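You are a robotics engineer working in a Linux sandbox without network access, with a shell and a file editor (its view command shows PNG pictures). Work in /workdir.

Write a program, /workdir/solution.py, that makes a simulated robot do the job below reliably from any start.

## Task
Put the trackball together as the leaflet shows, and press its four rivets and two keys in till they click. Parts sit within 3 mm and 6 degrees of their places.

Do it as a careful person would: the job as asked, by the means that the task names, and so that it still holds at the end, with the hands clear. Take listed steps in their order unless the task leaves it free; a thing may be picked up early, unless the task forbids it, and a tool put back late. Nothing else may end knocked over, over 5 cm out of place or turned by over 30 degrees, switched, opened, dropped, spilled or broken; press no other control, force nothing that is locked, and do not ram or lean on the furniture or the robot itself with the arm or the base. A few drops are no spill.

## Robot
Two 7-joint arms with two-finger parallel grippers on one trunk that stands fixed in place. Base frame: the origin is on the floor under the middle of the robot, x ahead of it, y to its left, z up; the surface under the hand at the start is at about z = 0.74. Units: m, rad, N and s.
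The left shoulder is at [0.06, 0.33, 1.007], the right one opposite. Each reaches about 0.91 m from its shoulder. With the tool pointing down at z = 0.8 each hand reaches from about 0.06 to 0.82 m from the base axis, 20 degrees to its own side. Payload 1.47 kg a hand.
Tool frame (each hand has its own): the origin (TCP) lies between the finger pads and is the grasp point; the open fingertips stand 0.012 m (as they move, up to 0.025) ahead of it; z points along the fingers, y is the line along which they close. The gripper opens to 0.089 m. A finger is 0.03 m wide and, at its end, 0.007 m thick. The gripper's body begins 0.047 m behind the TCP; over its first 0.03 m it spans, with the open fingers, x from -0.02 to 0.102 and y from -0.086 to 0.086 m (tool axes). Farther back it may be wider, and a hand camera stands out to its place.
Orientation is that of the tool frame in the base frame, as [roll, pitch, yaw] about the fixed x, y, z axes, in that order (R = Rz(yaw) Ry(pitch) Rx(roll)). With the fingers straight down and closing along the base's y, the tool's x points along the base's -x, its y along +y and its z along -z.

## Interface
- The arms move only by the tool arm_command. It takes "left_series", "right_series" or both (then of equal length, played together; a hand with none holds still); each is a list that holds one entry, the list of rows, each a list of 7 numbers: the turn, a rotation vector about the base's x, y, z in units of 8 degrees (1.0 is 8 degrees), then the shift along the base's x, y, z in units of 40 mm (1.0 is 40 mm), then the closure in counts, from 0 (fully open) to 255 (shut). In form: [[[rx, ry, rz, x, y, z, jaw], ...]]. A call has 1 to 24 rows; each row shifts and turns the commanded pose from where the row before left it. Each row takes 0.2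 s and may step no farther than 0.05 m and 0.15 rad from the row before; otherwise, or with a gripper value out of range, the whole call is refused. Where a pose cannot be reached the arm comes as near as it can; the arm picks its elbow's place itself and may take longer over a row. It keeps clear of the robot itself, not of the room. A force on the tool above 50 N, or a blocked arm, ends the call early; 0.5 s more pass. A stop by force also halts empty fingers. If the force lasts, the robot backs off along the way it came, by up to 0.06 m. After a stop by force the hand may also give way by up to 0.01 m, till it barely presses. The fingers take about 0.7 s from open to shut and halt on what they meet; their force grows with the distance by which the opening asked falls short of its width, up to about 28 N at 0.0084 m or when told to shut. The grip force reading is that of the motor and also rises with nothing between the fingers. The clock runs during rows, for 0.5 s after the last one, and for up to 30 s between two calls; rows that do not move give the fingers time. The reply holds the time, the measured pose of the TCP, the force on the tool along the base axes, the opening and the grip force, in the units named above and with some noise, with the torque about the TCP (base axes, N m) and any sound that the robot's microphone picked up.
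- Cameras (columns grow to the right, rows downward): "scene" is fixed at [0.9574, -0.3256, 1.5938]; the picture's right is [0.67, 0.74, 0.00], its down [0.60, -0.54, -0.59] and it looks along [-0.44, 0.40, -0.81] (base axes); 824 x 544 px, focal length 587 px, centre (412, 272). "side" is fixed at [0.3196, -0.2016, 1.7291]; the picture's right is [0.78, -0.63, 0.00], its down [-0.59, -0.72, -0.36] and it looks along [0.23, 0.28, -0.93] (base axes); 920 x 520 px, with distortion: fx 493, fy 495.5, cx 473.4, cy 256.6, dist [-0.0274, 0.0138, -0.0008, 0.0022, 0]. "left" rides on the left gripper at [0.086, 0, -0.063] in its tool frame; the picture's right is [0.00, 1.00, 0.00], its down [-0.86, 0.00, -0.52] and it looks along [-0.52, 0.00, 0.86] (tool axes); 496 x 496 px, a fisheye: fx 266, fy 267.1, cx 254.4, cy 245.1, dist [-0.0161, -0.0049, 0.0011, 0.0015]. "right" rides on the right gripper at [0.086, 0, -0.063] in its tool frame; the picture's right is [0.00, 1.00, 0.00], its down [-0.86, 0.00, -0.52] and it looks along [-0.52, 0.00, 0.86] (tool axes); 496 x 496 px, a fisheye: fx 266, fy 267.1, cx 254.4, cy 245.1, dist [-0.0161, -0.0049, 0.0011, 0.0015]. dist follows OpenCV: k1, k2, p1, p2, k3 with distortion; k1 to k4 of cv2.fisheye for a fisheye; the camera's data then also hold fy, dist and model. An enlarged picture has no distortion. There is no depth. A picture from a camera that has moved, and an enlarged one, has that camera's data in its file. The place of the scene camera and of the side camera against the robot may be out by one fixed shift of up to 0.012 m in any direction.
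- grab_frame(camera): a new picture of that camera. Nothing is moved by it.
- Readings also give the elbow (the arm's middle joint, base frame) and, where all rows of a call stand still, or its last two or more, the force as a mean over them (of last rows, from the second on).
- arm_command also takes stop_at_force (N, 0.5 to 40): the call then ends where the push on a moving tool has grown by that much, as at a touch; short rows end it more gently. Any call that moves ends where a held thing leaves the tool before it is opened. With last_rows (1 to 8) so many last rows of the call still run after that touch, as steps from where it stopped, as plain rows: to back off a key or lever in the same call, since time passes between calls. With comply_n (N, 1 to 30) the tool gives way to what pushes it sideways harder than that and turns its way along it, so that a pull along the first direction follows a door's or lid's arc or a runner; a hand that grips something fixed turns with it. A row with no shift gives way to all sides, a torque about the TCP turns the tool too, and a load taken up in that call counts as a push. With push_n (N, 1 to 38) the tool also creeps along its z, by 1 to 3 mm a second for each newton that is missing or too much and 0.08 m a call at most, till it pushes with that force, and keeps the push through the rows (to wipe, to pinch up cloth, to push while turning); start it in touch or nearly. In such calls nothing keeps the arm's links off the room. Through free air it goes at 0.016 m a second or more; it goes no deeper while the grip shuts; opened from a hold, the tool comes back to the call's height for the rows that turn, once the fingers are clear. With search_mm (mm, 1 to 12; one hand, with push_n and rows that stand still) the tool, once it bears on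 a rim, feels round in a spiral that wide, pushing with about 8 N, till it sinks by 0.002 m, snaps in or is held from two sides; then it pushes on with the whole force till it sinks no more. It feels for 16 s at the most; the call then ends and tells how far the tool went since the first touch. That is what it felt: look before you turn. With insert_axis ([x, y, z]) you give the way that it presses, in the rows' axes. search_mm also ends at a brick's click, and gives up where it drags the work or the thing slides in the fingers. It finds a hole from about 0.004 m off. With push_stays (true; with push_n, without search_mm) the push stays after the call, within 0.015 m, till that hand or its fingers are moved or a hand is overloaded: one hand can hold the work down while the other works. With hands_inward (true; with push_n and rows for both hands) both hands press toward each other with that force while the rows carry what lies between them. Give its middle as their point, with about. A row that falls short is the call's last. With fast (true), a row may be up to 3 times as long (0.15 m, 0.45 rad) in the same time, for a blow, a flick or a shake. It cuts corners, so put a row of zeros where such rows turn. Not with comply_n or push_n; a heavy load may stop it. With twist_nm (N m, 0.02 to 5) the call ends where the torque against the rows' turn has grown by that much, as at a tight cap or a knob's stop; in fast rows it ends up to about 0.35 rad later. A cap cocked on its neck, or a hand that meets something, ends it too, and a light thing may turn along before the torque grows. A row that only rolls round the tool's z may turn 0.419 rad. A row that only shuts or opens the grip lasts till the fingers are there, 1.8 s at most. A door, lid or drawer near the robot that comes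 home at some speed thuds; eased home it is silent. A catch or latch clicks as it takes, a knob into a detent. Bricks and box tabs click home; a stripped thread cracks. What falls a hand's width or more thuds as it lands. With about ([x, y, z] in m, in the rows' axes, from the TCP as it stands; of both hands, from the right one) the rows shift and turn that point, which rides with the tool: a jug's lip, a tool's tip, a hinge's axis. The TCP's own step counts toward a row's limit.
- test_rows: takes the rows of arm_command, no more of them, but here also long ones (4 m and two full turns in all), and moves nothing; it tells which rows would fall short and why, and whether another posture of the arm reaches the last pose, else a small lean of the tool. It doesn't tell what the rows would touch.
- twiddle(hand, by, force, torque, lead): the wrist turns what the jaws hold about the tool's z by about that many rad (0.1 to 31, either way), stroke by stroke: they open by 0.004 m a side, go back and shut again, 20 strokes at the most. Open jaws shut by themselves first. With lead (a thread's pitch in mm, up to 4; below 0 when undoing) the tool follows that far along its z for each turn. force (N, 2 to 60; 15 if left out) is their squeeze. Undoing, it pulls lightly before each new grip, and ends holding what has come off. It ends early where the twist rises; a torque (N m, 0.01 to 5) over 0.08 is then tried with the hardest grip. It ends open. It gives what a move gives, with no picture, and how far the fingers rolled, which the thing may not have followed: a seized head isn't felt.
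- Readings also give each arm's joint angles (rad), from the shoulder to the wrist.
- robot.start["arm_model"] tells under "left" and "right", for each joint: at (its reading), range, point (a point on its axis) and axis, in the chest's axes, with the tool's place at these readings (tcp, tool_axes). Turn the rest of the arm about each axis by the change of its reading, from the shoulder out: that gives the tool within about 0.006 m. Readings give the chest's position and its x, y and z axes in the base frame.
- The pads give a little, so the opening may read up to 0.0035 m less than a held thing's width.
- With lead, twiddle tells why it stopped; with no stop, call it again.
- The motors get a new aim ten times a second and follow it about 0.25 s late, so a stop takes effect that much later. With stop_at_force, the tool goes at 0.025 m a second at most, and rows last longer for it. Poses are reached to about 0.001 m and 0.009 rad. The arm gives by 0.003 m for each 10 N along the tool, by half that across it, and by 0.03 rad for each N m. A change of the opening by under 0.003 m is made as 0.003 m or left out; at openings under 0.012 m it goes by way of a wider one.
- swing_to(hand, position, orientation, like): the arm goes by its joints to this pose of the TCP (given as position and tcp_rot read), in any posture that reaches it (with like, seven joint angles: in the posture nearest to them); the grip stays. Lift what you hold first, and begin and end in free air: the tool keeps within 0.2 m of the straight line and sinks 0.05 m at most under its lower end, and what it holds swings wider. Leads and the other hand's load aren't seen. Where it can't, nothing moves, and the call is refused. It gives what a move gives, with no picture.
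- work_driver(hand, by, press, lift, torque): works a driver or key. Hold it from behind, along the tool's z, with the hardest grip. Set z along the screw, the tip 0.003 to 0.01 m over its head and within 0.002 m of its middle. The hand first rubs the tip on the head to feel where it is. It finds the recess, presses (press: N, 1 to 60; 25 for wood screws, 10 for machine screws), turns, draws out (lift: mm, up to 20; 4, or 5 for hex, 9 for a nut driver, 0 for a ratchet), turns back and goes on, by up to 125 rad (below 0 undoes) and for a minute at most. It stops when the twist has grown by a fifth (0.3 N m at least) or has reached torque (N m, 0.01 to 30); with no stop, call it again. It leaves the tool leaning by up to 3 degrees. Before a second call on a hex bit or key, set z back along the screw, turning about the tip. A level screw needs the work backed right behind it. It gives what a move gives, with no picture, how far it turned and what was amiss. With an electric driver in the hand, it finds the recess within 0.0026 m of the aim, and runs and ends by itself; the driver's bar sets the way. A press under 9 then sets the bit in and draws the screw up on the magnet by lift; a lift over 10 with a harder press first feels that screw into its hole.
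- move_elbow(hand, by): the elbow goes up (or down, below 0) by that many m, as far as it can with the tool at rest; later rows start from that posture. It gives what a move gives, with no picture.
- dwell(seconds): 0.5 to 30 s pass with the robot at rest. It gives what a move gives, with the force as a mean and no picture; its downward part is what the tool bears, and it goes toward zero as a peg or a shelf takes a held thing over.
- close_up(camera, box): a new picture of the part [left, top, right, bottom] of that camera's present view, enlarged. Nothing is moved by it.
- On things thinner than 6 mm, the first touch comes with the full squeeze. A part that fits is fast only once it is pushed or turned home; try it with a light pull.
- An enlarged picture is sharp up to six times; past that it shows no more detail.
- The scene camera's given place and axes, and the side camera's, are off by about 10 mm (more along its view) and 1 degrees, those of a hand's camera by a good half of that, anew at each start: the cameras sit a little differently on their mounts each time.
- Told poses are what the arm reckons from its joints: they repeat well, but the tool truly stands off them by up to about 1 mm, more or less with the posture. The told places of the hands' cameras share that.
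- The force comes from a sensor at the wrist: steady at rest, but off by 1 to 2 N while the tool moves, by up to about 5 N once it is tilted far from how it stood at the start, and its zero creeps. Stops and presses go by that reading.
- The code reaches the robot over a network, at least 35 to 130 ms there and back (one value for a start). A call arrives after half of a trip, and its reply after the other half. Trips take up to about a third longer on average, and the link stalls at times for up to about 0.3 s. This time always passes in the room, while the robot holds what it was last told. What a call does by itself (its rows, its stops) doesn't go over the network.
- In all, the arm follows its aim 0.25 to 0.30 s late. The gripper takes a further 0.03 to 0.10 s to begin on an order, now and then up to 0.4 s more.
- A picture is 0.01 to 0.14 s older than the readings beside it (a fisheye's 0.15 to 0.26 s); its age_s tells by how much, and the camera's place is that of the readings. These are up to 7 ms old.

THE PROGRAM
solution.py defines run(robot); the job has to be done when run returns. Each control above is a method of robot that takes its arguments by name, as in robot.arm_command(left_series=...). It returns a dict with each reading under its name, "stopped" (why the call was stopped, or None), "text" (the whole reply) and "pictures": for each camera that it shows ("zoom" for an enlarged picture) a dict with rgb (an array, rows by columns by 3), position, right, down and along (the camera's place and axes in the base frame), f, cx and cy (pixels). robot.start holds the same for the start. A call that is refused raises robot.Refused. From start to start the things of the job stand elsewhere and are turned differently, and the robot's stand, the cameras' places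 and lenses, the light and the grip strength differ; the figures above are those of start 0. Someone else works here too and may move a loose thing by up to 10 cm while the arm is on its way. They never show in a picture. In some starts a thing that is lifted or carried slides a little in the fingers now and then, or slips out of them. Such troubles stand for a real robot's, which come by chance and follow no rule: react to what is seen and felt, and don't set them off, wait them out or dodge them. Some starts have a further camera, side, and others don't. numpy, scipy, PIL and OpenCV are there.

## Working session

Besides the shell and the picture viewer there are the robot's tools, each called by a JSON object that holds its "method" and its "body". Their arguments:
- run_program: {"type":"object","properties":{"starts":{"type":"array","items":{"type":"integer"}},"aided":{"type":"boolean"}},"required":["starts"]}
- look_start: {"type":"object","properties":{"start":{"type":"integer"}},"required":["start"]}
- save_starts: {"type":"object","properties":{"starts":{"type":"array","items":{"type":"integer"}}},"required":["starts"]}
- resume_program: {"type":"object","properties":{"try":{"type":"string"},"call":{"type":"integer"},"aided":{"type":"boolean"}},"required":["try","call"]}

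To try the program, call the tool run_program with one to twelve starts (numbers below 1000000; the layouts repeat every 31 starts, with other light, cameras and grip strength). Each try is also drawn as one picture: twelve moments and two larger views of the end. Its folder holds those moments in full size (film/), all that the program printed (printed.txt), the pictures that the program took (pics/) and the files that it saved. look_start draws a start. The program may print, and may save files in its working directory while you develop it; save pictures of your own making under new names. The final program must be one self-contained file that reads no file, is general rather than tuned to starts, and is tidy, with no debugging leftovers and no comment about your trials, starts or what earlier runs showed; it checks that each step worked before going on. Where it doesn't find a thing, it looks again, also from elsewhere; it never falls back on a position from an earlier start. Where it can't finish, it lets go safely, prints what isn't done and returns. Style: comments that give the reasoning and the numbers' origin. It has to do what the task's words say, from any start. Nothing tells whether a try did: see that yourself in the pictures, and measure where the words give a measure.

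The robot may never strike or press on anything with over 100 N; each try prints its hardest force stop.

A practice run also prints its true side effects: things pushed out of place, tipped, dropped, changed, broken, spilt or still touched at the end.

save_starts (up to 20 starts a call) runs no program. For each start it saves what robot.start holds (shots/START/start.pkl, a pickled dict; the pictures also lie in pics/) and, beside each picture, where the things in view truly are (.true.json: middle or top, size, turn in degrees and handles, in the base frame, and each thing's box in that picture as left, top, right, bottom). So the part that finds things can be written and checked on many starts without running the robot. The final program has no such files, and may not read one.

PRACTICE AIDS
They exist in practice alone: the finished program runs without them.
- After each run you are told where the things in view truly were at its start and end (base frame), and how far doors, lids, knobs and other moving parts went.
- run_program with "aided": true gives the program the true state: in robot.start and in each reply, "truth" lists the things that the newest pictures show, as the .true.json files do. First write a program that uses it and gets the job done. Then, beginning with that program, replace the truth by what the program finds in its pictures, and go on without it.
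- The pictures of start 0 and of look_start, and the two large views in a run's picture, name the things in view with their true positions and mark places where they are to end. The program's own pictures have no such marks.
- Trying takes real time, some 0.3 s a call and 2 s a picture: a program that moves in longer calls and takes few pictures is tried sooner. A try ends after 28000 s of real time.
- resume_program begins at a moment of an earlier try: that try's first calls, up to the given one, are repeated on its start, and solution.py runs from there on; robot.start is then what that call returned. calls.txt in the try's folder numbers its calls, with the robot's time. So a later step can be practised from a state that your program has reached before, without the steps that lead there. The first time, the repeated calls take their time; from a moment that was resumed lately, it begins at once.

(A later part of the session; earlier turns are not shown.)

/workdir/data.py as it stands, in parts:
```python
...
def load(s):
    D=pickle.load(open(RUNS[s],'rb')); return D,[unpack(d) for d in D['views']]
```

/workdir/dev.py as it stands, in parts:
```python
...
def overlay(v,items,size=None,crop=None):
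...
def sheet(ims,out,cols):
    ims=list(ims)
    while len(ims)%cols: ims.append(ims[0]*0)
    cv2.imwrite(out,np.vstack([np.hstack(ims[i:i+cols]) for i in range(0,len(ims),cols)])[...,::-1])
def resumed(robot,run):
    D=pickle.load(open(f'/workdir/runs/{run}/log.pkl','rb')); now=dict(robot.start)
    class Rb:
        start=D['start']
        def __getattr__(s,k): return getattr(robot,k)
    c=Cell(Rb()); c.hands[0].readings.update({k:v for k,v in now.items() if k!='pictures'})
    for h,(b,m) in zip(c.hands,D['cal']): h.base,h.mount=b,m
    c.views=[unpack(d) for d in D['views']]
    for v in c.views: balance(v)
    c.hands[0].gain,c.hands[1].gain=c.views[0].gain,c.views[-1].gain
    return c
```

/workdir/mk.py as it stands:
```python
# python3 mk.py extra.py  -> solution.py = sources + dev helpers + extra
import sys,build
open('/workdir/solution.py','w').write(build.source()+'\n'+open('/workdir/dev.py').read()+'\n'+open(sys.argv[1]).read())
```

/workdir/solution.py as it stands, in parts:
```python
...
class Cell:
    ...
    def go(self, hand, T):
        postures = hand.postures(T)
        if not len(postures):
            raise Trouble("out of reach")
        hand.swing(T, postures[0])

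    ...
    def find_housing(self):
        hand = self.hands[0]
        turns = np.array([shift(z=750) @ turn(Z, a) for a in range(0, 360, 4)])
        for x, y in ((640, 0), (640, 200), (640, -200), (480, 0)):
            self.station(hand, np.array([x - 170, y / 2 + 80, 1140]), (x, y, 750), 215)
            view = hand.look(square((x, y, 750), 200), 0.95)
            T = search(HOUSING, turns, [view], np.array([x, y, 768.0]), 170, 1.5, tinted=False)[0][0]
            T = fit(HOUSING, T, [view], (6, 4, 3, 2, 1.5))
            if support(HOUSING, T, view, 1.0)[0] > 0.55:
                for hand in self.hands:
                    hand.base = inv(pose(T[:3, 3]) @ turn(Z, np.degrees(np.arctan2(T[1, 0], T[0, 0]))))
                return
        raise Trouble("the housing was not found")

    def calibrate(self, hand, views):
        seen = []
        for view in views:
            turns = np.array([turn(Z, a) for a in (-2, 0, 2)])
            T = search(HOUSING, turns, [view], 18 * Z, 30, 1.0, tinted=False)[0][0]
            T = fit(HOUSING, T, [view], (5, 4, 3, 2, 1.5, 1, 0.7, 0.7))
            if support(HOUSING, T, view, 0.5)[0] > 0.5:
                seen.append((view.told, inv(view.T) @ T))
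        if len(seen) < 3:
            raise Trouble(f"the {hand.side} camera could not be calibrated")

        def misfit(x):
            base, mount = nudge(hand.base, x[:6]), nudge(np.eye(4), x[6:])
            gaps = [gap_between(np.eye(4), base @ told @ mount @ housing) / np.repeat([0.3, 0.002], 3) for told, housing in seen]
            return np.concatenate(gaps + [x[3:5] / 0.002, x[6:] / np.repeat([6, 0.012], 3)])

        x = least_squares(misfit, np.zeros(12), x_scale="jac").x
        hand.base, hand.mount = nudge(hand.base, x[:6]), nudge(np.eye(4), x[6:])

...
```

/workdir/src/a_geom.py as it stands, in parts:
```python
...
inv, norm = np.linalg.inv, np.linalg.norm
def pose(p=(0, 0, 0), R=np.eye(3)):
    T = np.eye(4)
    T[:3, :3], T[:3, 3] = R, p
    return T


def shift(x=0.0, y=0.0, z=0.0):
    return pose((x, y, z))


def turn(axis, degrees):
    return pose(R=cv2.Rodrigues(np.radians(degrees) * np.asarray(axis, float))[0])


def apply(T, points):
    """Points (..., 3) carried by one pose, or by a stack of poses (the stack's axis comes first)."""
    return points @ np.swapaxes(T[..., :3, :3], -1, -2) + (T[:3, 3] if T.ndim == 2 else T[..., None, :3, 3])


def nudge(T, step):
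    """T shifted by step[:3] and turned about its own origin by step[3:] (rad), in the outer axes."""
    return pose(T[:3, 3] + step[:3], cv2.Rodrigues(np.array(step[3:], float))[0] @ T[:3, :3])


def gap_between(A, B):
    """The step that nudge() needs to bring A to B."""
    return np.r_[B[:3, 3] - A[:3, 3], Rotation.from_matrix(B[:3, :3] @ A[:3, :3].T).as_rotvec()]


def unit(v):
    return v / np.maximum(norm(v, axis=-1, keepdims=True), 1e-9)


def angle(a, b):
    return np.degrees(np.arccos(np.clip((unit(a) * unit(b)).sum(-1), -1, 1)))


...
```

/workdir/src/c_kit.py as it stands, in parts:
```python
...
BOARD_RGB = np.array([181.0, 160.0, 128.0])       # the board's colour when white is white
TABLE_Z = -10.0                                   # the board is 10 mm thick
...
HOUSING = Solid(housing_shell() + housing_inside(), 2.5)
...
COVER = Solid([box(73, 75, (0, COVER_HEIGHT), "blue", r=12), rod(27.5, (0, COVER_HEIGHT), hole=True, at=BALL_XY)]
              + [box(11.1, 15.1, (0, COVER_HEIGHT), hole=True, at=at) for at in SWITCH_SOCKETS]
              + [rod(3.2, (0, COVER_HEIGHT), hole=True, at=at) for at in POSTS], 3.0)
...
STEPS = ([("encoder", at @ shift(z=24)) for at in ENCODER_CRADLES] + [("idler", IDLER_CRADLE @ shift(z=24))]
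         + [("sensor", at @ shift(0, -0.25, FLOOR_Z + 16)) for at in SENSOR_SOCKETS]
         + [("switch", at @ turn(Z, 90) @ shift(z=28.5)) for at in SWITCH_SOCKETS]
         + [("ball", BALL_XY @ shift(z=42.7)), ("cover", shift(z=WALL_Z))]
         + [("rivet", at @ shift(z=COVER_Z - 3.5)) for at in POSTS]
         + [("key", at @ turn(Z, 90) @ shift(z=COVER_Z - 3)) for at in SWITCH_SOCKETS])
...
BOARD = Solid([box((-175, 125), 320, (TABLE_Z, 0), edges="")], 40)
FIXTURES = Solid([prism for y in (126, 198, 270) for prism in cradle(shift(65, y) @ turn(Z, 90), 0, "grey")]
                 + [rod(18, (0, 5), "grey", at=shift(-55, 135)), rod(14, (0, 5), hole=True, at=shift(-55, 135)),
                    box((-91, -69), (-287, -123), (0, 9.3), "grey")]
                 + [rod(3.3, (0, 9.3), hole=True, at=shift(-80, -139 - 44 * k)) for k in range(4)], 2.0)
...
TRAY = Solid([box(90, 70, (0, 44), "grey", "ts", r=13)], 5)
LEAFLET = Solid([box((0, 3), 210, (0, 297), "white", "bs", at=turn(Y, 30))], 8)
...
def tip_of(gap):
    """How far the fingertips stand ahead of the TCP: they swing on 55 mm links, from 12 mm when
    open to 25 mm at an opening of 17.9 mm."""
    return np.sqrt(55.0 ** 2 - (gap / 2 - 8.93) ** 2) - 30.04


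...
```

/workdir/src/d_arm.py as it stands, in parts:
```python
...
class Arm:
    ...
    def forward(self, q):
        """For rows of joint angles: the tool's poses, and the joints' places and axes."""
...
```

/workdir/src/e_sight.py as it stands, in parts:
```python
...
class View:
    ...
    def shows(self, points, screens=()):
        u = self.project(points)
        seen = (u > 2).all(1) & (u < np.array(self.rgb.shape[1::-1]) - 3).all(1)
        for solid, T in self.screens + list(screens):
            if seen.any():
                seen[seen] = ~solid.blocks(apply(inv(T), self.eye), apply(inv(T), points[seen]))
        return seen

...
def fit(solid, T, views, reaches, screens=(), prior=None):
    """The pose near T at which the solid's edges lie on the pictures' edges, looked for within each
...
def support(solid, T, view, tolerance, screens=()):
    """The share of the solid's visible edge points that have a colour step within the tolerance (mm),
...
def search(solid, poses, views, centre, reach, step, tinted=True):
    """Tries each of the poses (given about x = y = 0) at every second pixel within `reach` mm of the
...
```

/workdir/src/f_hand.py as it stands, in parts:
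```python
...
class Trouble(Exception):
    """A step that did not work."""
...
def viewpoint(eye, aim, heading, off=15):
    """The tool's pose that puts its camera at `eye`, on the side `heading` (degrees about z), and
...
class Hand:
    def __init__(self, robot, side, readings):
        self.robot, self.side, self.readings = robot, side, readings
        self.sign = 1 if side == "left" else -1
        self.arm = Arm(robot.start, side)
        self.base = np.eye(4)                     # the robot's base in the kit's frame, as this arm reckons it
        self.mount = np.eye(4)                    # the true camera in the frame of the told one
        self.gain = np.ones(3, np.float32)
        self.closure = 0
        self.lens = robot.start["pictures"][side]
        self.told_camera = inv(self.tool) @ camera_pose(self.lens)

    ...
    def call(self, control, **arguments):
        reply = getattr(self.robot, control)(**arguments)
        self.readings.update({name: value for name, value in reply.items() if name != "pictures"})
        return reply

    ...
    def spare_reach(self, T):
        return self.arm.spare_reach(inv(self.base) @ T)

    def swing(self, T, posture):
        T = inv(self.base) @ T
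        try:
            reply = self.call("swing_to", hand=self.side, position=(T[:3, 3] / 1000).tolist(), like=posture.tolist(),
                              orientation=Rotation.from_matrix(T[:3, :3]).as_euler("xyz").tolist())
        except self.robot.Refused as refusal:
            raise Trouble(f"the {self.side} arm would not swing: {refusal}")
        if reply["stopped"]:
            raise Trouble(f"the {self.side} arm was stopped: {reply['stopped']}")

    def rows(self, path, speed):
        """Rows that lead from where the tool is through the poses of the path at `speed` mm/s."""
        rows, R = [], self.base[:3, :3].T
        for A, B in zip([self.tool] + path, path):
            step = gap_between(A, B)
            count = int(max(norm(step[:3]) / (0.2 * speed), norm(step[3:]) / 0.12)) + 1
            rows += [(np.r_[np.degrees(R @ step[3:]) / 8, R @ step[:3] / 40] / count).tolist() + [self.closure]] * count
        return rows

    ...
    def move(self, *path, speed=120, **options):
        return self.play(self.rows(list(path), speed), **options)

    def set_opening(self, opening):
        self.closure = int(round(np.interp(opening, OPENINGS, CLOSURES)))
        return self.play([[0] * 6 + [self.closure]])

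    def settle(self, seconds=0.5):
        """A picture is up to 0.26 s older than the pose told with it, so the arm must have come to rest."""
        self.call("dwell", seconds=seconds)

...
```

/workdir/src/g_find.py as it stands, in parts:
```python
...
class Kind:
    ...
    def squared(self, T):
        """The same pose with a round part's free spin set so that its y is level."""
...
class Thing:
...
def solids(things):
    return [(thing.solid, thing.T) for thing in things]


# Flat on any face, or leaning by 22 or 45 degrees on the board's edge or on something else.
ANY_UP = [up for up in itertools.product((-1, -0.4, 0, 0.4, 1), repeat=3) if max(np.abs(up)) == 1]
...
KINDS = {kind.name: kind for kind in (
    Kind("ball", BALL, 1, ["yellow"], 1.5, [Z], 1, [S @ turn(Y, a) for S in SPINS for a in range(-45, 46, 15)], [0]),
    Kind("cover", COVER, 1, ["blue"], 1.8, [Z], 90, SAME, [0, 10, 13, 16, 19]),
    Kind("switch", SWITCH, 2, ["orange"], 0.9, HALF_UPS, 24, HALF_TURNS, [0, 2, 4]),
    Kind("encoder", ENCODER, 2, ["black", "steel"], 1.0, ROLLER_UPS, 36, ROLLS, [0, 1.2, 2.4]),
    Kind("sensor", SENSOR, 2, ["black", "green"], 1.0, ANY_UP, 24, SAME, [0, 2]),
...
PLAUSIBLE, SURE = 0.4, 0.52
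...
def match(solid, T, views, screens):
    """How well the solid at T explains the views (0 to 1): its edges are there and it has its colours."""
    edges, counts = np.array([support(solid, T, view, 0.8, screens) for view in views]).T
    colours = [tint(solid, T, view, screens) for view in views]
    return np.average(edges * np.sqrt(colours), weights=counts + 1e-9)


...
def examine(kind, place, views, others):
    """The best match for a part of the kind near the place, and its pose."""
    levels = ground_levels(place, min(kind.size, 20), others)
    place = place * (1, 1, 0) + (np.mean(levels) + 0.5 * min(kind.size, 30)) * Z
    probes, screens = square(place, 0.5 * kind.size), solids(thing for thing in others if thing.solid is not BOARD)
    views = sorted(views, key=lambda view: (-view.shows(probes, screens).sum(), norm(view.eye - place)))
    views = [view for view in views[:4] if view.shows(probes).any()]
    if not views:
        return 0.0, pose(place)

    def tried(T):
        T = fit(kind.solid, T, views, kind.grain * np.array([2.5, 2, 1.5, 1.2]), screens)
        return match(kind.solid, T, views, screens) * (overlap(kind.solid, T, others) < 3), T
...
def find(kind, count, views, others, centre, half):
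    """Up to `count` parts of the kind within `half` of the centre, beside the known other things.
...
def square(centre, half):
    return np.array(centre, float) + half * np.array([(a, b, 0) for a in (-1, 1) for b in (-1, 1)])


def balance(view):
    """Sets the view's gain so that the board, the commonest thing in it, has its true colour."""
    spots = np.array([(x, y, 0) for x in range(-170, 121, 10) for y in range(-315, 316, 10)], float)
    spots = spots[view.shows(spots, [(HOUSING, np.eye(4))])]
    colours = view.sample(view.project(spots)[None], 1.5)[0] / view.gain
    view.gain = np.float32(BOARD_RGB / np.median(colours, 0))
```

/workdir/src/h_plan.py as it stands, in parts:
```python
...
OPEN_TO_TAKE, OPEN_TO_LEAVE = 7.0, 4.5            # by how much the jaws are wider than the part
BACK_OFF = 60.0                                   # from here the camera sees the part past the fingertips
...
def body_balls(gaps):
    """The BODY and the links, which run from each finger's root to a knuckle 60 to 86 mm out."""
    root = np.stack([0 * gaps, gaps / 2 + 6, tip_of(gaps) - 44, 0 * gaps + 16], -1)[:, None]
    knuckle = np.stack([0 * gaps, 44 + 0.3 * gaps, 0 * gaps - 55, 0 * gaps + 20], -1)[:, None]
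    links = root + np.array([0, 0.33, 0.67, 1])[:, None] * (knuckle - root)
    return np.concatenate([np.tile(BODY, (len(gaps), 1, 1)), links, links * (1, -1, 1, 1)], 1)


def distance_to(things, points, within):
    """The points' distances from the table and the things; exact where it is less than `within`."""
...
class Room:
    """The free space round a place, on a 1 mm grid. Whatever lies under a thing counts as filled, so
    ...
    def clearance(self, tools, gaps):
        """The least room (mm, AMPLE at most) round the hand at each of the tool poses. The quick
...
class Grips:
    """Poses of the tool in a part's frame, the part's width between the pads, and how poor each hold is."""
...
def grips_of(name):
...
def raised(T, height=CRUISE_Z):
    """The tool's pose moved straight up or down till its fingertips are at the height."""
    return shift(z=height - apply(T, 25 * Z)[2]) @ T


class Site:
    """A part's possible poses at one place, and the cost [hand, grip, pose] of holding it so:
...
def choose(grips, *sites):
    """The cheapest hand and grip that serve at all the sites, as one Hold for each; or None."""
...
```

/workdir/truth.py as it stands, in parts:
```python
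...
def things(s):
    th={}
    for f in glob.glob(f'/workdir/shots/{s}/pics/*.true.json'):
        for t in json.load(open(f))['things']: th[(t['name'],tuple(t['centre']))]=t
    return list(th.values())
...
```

```bash
cd /workdir
cat > src/k_cell.py <<'E'


# ----------------------------------------------------------------------------------------------
# The cell: both hands, what is known to lie where, and the ways to get about and look.
# ----------------------------------------------------------------------------------------------

TABLE_MIDDLE, TABLE_HALF = np.array([-15.0, 0, 5]), (260, 500)      # where loose parts may lie


def firmness(shift_mm, turn_degrees):
    """A prior's weight for these expected errors along and about the axes. In a fit, each of some
    hundred edge points weighs 1 per mm squared, and together they are good to about 0.05 mm."""
    return np.diag(0.4 / np.r_[np.broadcast_to(shift_mm, 3), np.radians(np.broadcast_to(turn_degrees, 3))]) ** 2


class Cell:
    def __init__(self, robot):
        readings = dict(robot.start)
        self.hands = [Hand(robot, side, readings) for side in ("left", "right")]
        self.things, self.parked = [], []

    def parts(self, name):
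        return [thing for thing in self.things if thing.kind is KINDS[name]]

    def others(self, part):
        return [thing for thing in self.things if thing is not part]

    def clear_way(self, hand, start, end):
        """Whether the hand, with what it holds, stays 20 mm off everything as the joints go from start to end."""
        tools = hand.base @ hand.arm.forward(np.linspace(start, end, 25))[0]
        balls = np.vstack([body_balls(np.array([hand.gap]))[0], [(0, 0, 10, 25 + hand.gap / 2)]])
        if hand.load:
            balls = np.vstack([balls, np.pad(apply(inv(hand.grip), hand.load.solid.hull), ((0, 0), (0, 1)))])
        return (distance_to(self.others(hand.load), apply(tools, balls[:, :3]), 100) - balls[:, 3]).min() > 20

    def fly(self, hand, T, posture):
        """Straight up to cruising height, then by the joints to T, with the other hand out of the way."""
        for other in self.hands:
            if other is not hand:
                self.park(other)
        self.parked = [other for other in self.hands if other is not hand]
        self.travel(hand, T, posture)

    def travel(self, hand, T, posture):
        if self.things and raised(hand.tool)[2, 3] > hand.tool[2, 3] + 5:
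            hand.move(raised(hand.tool))
        stops = [posture]
        if not self.clear_way(hand, hand.joints, posture):
            # The way leads over a posture with the arm drawn in and the tool high above the table.
            middle = (hand.joints + posture) / 2
            stops.insert(0, np.r_[middle[0], -0.1, 0, 1.8, 0, 1.4, middle[6]])
        for stop in stops:
            hand.swing(stop, T if stop is posture else None)

    def park(self, hand):
        if hand not in self.parked:
            T = hand.base @ shift(300, 430 * hand.sign, 1050) @ turn(Z, 180 + 60 * hand.sign) @ turn(X, 180)
            self.travel(hand, T, hand.postures(T)[0])
            self.parked.append(hand)

    def view_from(self, hand, eye, aim, heading, points, tile):
        """A view of the points with the camera at the eye, or as near to it as the arm reaches."""
        toward = unit(apply(hand.base, hand.arm.shoulder) - eye) * (1, 1, 0)
        for back, aside in itertools.product(range(0, 400, 25), (0, 25)):
            T = viewpoint(eye + back * toward, aim, heading + aside)
            postures = hand.postures(T) if hand.spare_reach(T) > 15 else []
            if len(postures):
                self.fly(hand, T, postures[0])
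                hand.settle(0.8)
                return hand.look(points, tile)
        raise Trouble(f"the {hand.side} camera cannot be brought to look there")

    def find_housing(self):
        """Sets up the kit's frame. Until then that is the base's, in which the board's top is at 750."""
        hand = self.hands[0]
        turns = np.array([shift(z=750) @ turn(Z, a) for a in range(0, 360, 4)])
        for x, y in ((640, 0), (640, 200), (640, -200), (480, 0)):
            view = self.view_from(hand, np.array([x - 170, y / 2 + 80, 1140]), (x, y, 750), 215, square((x, y, 750), 200), 0.95)
            T = search(HOUSING, turns, [view], np.array([x, y, 768.0]), 170, 1.5, tinted=False)[0][0]
            T = fit(HOUSING, T, [view], (6, 4, 3, 2, 1.5))
            if support(HOUSING, T, view, 1.0)[0] > 0.55:
                for hand in self.hands:
                    hand.base = inv(pose(T[:3, 3]) @ turn(Z, np.degrees(np.arctan2(T[1, 0], T[0, 0]))))
                self.things = [Thing(solid, np.eye(4)) for solid in (HOUSING, BOARD, FIXTURES)]
                return
        raise Trouble("the housing was not found")

    def panorama(self, hand):
        """Views of the hand's half of the table, the housing included, from four sides."""
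        side, views = np.array([1, hand.sign, 1]), []
        area = side * [(x, y, 0) for x in (-235, 225) for y in (-90, 440)]
        for eye, aim, heading in (((-240, 170, 360), (-60, 170, 0), 155), ((-70, 380, 350), (-20, 150, 0), 80),
                                  ((60, 190, 390), (-20, 160, 0), 5), ((-60, -30, 350), (-20, 110, 0), -40)):
            views.append(self.view_from(hand, side * eye, side * aim, hand.sign * heading, area, 0.75))
        return views

    def calibrate(self, hand, views):
        """Finds how the hand's camera truly sits and where this arm has the housing, from the housing's
        look in the views, and corrects the views."""
        seen = []
        for view in views:
            turns = np.array([turn(Z, a) for a in (-2, 0, 2)])
            T = search(HOUSING, turns, [view], 18 * Z, 30, 1.0, tinted=False)[0][0]
            T = fit(HOUSING, T, [view], (5, 4, 3, 2, 1.5, 1, 0.7, 0.7))
            if support(HOUSING, T, view, 0.5)[0] > 0.5:
                seen.append((view.told, inv(view.T) @ T))
        if len(seen) < 3:
            raise Trouble(f"the {hand.side} camera could not be calibrated")

        def misfit(x):
            # A view places the housing to 0.3 mm and 0.002 rad; the board is level; the mount is off by some 6 mm.
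            base, mount = nudge(hand.base, x[:6]), nudge(np.eye(4), x[6:])
            gaps = [gap_between(np.eye(4), base @ told @ mount @ housing) for told, housing in seen]
            return np.r_[np.ravel(gaps / np.repeat([0.3, 0.002], 3)), x[3:5] / 0.002, x[6:] / np.repeat([6, 0.012], 3)]

        x = least_squares(misfit, np.zeros(12), x_scale="jac").x
        before, hand.base, hand.mount = hand.base, nudge(hand.base, x[:6]), nudge(np.eye(4), x[6:])
        for view in views:
            view.T = hand.base @ view.told @ hand.mount
            view.screens = [(solid, hand.base @ inv(before) @ T) for solid, T in view.screens]

    def survey(self):
        """Calibrates both hands and finds everything on the table."""
        self.find_housing()
        views = []
        for hand in self.hands:
            own = self.panorama(hand)
            self.calibrate(hand, own)
            hand.gain = np.median([balance(view) for view in own], 0)
            views += own
        self.things += find_furnishings(views)
        self.take_stock(views, TABLE_MIDDLE, TABLE_HALF)

    def take_stock(self, views, centre, half):
        """Forgets the loose parts that the views do not show where they were, and looks for all that are missing."""
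        for part in [thing for thing in self.things if thing.kind and thing.seat is None]:
            screens = screens_of(self.others(part))
            showing = [view for view in views if view.shows(square(part.middle, 8), screens).all()]
            if showing and match(part.solid, part.T, showing, screens) < 0.75 * part.quality:
                self.things.remove(part)
        for kind in KINDS.values():
            if len(self.parts(kind.name)) < kind.count:
                self.things += find(kind, kind.count - len(self.parts(kind.name)), views, self.things, centre, half)

    def look_round(self, place):
        """Takes stock of what lies within 130 mm of the place, and of the whole table if a part is still missing."""
        place = place * (1, 1, 0) + 5 * Z
        hand = min(self.hands, key=lambda hand: norm(apply(hand.base, hand.arm.shoulder) - place))
        views = [self.view_from(hand, place + turn(Z, heading)[:3, :3] @ (120, 0, 290), place, heading, square(place, 130), 2)
                 for heading in hand.sign * np.array([140, 50, -40, -130])]
        self.take_stock(views, place, (130, 130))
        if any(len(self.parts(kind.name)) < kind.count for kind in KINDS.values()):
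            self.take_stock([view for hand in self.hands for view in self.panorama(hand)], TABLE_MIDDLE, TABLE_HALF)
E
cat > src/m_work.py <<'E'


# ----------------------------------------------------------------------------------------------
# The work: taking a part, laying it down another way, putting it in, checking it and pressing it home.
# ----------------------------------------------------------------------------------------------

HOVER = 38.0                                      # over its seat, every part clears all that is in the housing
GUARD_N, TOUCH_N = 6.0, 4.0                       # well above the 1 to 2 N by which a moving tool's reading errs
FINE = (2.5, 2, 1.5, 1, 0.7, 0.5)


def seat_site(hands, room, grips, kind, seat):
    poses = np.vstack([shift(z=drop) @ seat @ kind.twins for drop in kind.drops])
    return Site(hands, room, grips, poses, False, 0.3 * np.repeat(kind.drops, len(kind.twins)))


class Assembly(Cell):
    def lower(self, hand, T):
        """Down to T: quickly while the fingertips are over the tallest thing, the ball, then feeling its way."""
        over = raised(T, 115 if hand.load else 80)
        if T[2, 3] < over[2, 3] < hand.tool[2, 3]:
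            hand.move(over)
        if hand.move(T, speed=25, stop_at_force=GUARD_N)["stopped"]:
            raise Trouble("the hand met something on its way down")

    def take(self, part, hold):
        """Looks at the part from close by, and picks it up if it still lies there."""
        hand, back = hold.hand, hold.tool @ shift(z=-BACK_OFF)
        self.fly(hand, raised(back), hold.posture)
        hand.set_opening(hold.width + OPEN_TO_TAKE)
        self.lower(hand, back)
        hand.settle()
        view, screens = hand.look(apply(part.T, part.solid.hull), 1.0), screens_of(self.others(part))
        T = fit(part.solid, part.T, [view], FINE[:5], screens, (part.T, firmness(0.5, 1.5)))
        off = norm(apply(T, part.solid.hull) - apply(part.T, part.solid.hull), axis=1).max()
        if off > 3 or match(part.solid, T, [view], screens) < 0.7 * part.quality:
            self.things.remove(part)
            raise Trouble(f"the {part.kind.name} is not where it was")
        self.lower(hand, T @ inv(part.T) @ hold.tool)
        hand.set_opening(0)
        hand.load, hand.grip, hand.width = part, inv(T @ inv(part.T) @ hold.pose) @ hand.tool, hold.width
        self.check_load(hand)
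        hand.move(shift(z=20) @ hand.tool, speed=50)
        hand.move(raised(hand.tool))
        self.check_load(hand)

    def check_load(self, hand):
        """The opening may read 3.5 mm under the width of what is held."""
        if not max(hand.width - 4, 2) < hand.gap < hand.width + 3:
            raise Trouble(f"the {hand.load.kind.name} is not rightly in the fingers")

    def measure_grip(self, hand, view):
        """Finds the part between the pads. These square it up, but it may have slid or swivelled on them."""
        solid, tool = hand.load.solid, hand.tool
        expected, axes = tool @ inv(hand.grip), np.kron(np.eye(2), tool[:3, :3])
        aside = unit(np.cross(tool[:3, 1], expected[:3, 3] - view.eye))
        results = []
        for slide, swivel in itertools.product((0, -3, 3, -6, 6, -9, 9), (0, -12, 12)):
            pivot = tool @ shift(z=tip_of(hand.gap) - 4)
            T = pose(slide * aside) @ pivot @ turn(Y, swivel) @ inv(pivot) @ expected
            T = fit(solid, T, [view], FINE, (), (T, axes @ firmness(0.7 + abs(slide) / 3, (0.5, 5, 0.5)) @ axes.T))
            results.append((match(solid, T, [view], ()) - 0.004 * abs(slide) - 0.002 * abs(swivel), T))
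        quality, T = max(results, key=lambda result: result[0])
        if quality < PLAUSIBLE:
            raise Trouble(f"the {hand.load.kind.name} cannot be made out in the fingers")
        hand.grip = inv(T) @ tool

    def register(self, view, base, screens):
        """The shift that brings the housing or cover to where this view shows it. It cancels what the
        arm and its camera are off by in this posture."""
        prior = firmness(0.7, 0.05) if base.solid is HOUSING else firmness((1.5, 1.5, 0.5), (0.1, 0.1, 0.5))
        return fit(base.solid, base.T, [view], FINE, screens, (base.T, prior)) @ inv(base.T)

    def base_for(self, part):
        """What the part goes into, and the things that stand on that."""
        base = self.parts("cover")[0] if part.kind.name in ("rivet", "key") else self.things[0]
        return base, solids(thing for thing in self.others(part) if thing.seat is not None and thing.T[2, 3] > base.T[2, 3] + 20)

    def let_go(self, hand):
        part = hand.load
        part.T = hand.tool @ inv(hand.grip)
        hand.set_opening(hand.width + OPEN_TO_LEAVE)
        hand.load = None
        hand.move(shift(z=20) @ hand.tool, speed=40)

    def put_in(self, hold, seat):
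        hand, part = hold.hand, hold.hand.load
        base, screens = self.base_for(part)
        for _ in range(3):
            self.fly(hand, raised(hold.tool), hold.posture)
            self.check_load(hand)
            self.lower(hand, shift(z=HOVER + seat[2, 3] - hold.pose[2, 3]) @ hold.tool)
            hand.settle()
            view = hand.look(np.vstack([apply(hand.tool @ inv(hand.grip), part.solid.hull), square(seat[:3, 3], 30)]), 1.0)
            self.measure_grip(hand, view)
            if hold.room.clearance(np.array([hold.pose @ hand.grip]), np.array([hand.width + OPEN_TO_LEAVE]))[0] > 0.3:
                break
            grips = Grips([(hand.grip, hand.width, 0)])
            holds = choose(grips, seat_site([hand], hold.room, grips, part.kind, seat))
            if not holds:
                raise Trouble(f"the {part.kind.name} sits so in the fingers that it cannot be put in")
            hold = holds[0]
        frame = self.register(view, base, screens + [(part.solid, hand.tool @ inv(hand.grip))])
        target = frame @ hold.pose @ hand.grip
        hand.move(shift(z=hand.tool[2, 3] - target[2, 3] - 4) @ target, speed=25)
        hand.move(target, speed=15, stop_at_force=TOUCH_N)
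        if hand.tool[2, 3] > target[2, 3] + 1.5:
            # It bears on the rim of its seat, whose play is no more than the arm's steps of half a millimetre.
            hand.play([[0] * 6 + [hand.closure]] * 2, push_n=8, search_mm=3, insert_axis=(-hand.base[2, :3]).tolist())
        self.check_load(hand)
        self.let_go(hand)

    def inspect(self, hand, part, seat):
        """Looks at a part that has just been let go. Returns how far it is off its seat across the line of
        sight (mm) and how far it is turned (degrees)."""
        base, screens = self.base_for(part)
        hand.move(shift(z=20) @ hand.tool @ shift(z=-25), speed=80)
        hand.settle()
        view = hand.look(np.vstack([apply(seat, part.solid.hull), square(seat[:3, 3], 30)]), 1.0)
        view.T = inv(self.register(view, base, screens + [(part.solid, seat)])) @ view.T
        screens = screens + solids([base]) * (part.solid is not COVER)
        T = fit(part.solid, seat, [view], (4, 3) + FINE, screens, (seat, firmness(1, 4)))
        part.T = T
        return match(part.solid, T, [view], screens), gap_between(seat, T)
E
python3 - <<'E'
s=open('/workdir/src/f_hand.py').read()
old=s[s.index("    def swing("):s.index("    def rows(")]
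new='''    def swing(self, posture, T=None):
        """By the joints to the posture, and there to the pose T. A joint's turn of much over half a
        round is refused, so a long way is gone in legs."""
        for legs in range(int(np.abs(posture - self.joints).max() / 2.6) + 1, 0, -1):
            stop = self.joints + (posture - self.joints) / legs
            goal = self.arm.forward(stop[None])[0][0] if legs > 1 or T is None else inv(self.base) @ T
            try:
                reply = self.call("swing_to", hand=self.side, position=(goal[:3, 3] / 1000).tolist(), like=stop.tolist(),
                                  orientation=Rotation.from_matrix(goal[:3, :3]).as_euler("xyz").tolist())
            except self.robot.Refused as refusal:
                raise Trouble(f"the {self.side} arm would not swing: {refusal}")
            if reply["stopped"]:
                raise Trouble(f"the {self.side} arm was stopped: {reply['stopped']}")

'''
s=s.replace(old,new)
s=s.replace("""        self.closure = 0
""","""        self.closure = 0
        self.load, self.grip, self.width = None, None, 0    # the part held, the tool in its frame, its width
""")
open('/workdir/src/f_hand.py','w').write(s)
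s=open('/workdir/src/g_find.py').read()
s=s.replace('''    view.gain = np.float32(BOARD_RGB / np.median(colours, 0))
''','''    view.gain = np.float32(BOARD_RGB / np.median(colours, 0))
    return view.gain


def find_furnishings(views):
    """The tray and the leaflet, which the hands have to keep off."""
    return [Thing(TRAY, shift(117.5, 422, TABLE_Z)), Thing(LEAFLET, shift(200, -40, TABLE_Z))]
''')
s=s.replace('''# Flat on any face''','''def screens_of(things):
    """The solids that may hide a part."""
    return solids(thing for thing in things if thing.solid is not BOARD)


# Flat on any face''')
s=s.replace("solids(thing for thing in others if thing.solid is not BOARD)","screens_of(others)")
open('/workdir/src/g_find.py','w').write(s)
s=open('/workdir/dev.py').read()
s=s.replace("c=Cell(Rb())","c=Assembly(Rb())").replace("c.hands[0].gain,c.hands[1].gain=","c.things=[Thing(solid,np.eye(4)) for solid in (HOUSING,BOARD,FIXTURES)]+find_furnishings(c.views)\n    c.hands[0].gain,c.hands[1].gain=")
s+='''
IMS=[]
def trace(save=True):
    """wraps the sources with prints and pictures"""
    global fit,match
    play,look,fit0,match0=Hand.play,Hand.look,fit,match
    def play2(h,rows,**o):
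        r=play(h,rows,**o); snd=[l for l in r['text'].split('\\n') if not l.startswith(('left','right','chest','time_s','stopped'))]
        if r['stopped'] or snd or 'search_mm' in o: print(f"    [{r['time_s']}] {h.side[0]}",o,(r['stopped'] or '')[:75].replace('stopped in ',''),snd,'tip',apply(h.tool,tip_of(h.gap)*Z),'gap',round(h.gap,1))
        return r
    Hand.play=play2
    def wrap(name,after):
        f=getattr(Assembly,name)
        def g(c,*a,**k):
            pre=a[0].grip.copy() if name=='measure_grip' else None
            try: r=f(c,*a,**k)
            except Trouble as e: r=e
            after(c,r,pre,*a)
            if isinstance(r,Trouble): raise r
            return r
        setattr(Assembly,name,g)
    def shot(v,items):
        im=overlay(v,items,300); im=cv2.copyMakeBorder(im[:300],0,max(300-len(im),0),0,0,0); cv2.putText(im,str(len(IMS)),(3,18),0,.6,(0,255,0),2); IMS.append(im)
        sheet(IMS[(len(IMS)-1)//20*20:],f'steps{(len(IMS)-1)//20}.png',5); return len(IMS)-1
    def look2(h,*a):
        h.last=look(h,*a); return h.last
    Hand.look=look2
    def grip_after(c,r,pre,h,v):
        P=h.tool@inv(h.grip); print('  held',gap_between(inv(pre),inv(h.grip))*[1,1,1,57,57,57],round(match(h.load.solid,P,[v],()),2),'pic',shot(v,[(h.load.solid,P)]))
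    wrap('measure_grip',grip_after)
    wrap('register',lambda c,r,pre,v,base,scr: print('  frame',gap_between(base.T,r@base.T)*[1,1,1,57,57,57]))
    wrap('take',lambda c,r,pre,part,hold: print('  took',hold.hand.side,round(hold.width,1),'gap',round(hold.hand.gap,1),'lean',round(angle(hold.tool[:3,2],-Z)),'pic',shot(hold.hand.last,[(part.solid,part.T)]),r or ''))
    wrap('inspect',lambda c,r,pre,h,part,seat,*a: print('  inspect',r,'pic',shot(h.last,[(part.solid,part.T)])))
'''
open('/workdir/dev.py','w').write(s)
E
cat > r3.py <<'E'
def run(robot):
    c=resumed(robot,'016_start1'); s=1; trace(); c.parked=list(c.hands)
    c.things+=[Thing(KINDS[k].solid,KINDS[k].squared(T),KINDS[k],.65) for k,T in pickle.load(open(f'/workdir/v/found{s}.pkl','rb'))]
    for name,seat in STEPS[:9]:
        kind=KINDS[name]; G=grips_of(name); part=[t for t in c.parts(name) if t.seat is None][0]; others=c.others(part)
        a,b=choose(G,Site(c.hands,Room(others,part.middle),G,part.T@kind.twins,True),seat_site(c.hands,Room(others,seat[:3,3]),G,kind,seat)); h=a.hand
        print('==',name,'drop',b.pose[2,3]-seat[2,3],'t',h.readings['time_s'])
        c.take(part,a); c.put_in(b,seat); print('  let go at',part.T[:3,3]-seat[:3,3]); c.inspect(h,part,seat); part.T=part.seat=seat
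    c.park(h)
E
python3 mk.py r3.py
```

```text
(no output)
```

{"method": "resume_program", "body": {"try": "016_start1", "call": 73}}

```text
start 1: the program crashed; ended at 118 s after 36 calls; force stops 0; side effects: none; picture: runs/021_start1/film.png
truly, at the start (base frame, m): encoder roller middle [0.475, 0.231, 0.76], turned 77.0 degrees; encoder roller middle [0.773, 0.248, 0.75], turned 98.0 degrees; idler roller middle [0.557, 0.091, 0.758], turned -6.0 degrees; optical sensor middle [0.733, 0.032, 0.766], turned 12.0 degrees; optical sensor middle [0.738, -0.046, 0.766], turned -91.0 degrees; click switch middle [0.722, -0.007, 0.76], turned -18.0 degrees; click switch middle [0.551, 0.299, 0.76], turned -150.0 degrees; yellow ball middle [0.499, -0.075, 0.779], turned -82.0 degrees; trackball cover middle [0.667, -0.317, 0.766], turned -56.0 degrees; push rivet middle [0.58, -0.177, 0.757], turned -120.0 degrees; push rivet middle [0.602, -0.124, 0.757], turned -11.0 degrees; push rivet middle [0.509, -0.144, 0.757], turned 113.0 degrees; push rivet middle [0.521, -0.359, 0.745], turned 81.0 degrees; click key middle [0.664, -0.146, 0.76], turned -121.0 degrees; click key middle [0.504, -0.282, 0.76], turned 141.0 degrees; trackball housing middle [0.62, -0.01, 0.777], turned -90.0 degrees
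truly, at the end (base frame, m): encoder roller middle [0.657, -0.017, 0.774], turned -90.0 degrees; encoder roller middle [0.765, 0.247, 0.751], turned 104.0 degrees; idler roller middle [0.557, 0.092, 0.758], turned -6.0 degrees; optical sensor middle [0.733, 0.032, 0.766], turned 12.0 degrees; optical sensor middle [0.738, -0.046, 0.766], turned -91.0 degrees; click switch middle [0.722, -0.007, 0.76], turned -18.0 degrees; click switch middle [0.551, 0.299, 0.76], turned -150.0 degrees; yellow ball middle [0.499, -0.075, 0.779], turned -82.0 degrees; trackball cover middle [0.667, -0.317, 0.766], turned -56.0 degrees; push rivet middle [0.58, -0.178, 0.757], turned -47.0 degrees; push rivet middle [0.602, -0.123, 0.757], turned 77.0 degrees; push rivet middle [0.51, -0.144, 0.757], turned 37.0 degrees; push rivet middle [0.521, -0.359, 0.745], turned 81.0 degrees; click key middle [0.664, -0.146, 0.76], turned -121.0 degrees; click key middle [0.504, -0.282, 0.76], turned 141.0 degrees; duster middle [0.748, 0.435, 0.763], its own corners [[0.737, 0.523, 0.765], [0.73, 0.437, 0.745], [0.709, 0.379, 0.75], [0.828, 0.437, 0.746]], 19% lying open
== encoder drop 0.0 t 61.4
  took left 41.1 gap 40.8 lean 7 pic 0 
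  held [-0.85  0.08  0.51  0.45  0.41 -0.55] 0.86 pic 1
  frame [ 0.06  0.37  0.05  0.01 -0.01 -0.  ]
  let go at [-0.2   0.95  0.67]
  frame [ 0.03  0.39  0.23  0.   -0.01 -0.  ]
  inspect (np.float64(0.8888041729464651), array([ 0.55,  0.38,  0.07,  0.  , -0.  , -0.  ])) pic 2
== encoder drop 1.1999999999999993 t 98.1
    [115.7] l {} row 3 (left hand): the held thing left the tool; the commanded p [] tip [160.27 259.09  22.62] gap 0.0
  took left 41.1 gap 0.0 lean 16 pic 3 the encoder is not rightly in the fingers
Traceback (most recent call last):
  File "solution.py", line 1581, in run
    c.take(part,a); c.put_in(b,seat); print('  let go at',part.T[:3,3]-seat[:3,3]); c.inspect(h,part,seat); part.T=part.seat=seat
    ~~~~~~^^^^^^^^
  File "solution.py", line 1558, in g
    if isinstance(r,Trouble): raise r
                              ^^^^^^^
  File "solution.py", line 1555, in g
    try: r=f(c,*a,**k)
           ~^^^^^^^^^^
  File "solution.py", line 1426, in take
    self.check_load(hand)
    ~~~~~~~~~~~~~~~^^^^^^
  File "solution.py", line 1431, in check_load
    raise Trouble(f"the {hand.load.kind.name} is not rightly in the fingers")
<run_path>.Trouble: the encoder is not rightly in the fingers
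```

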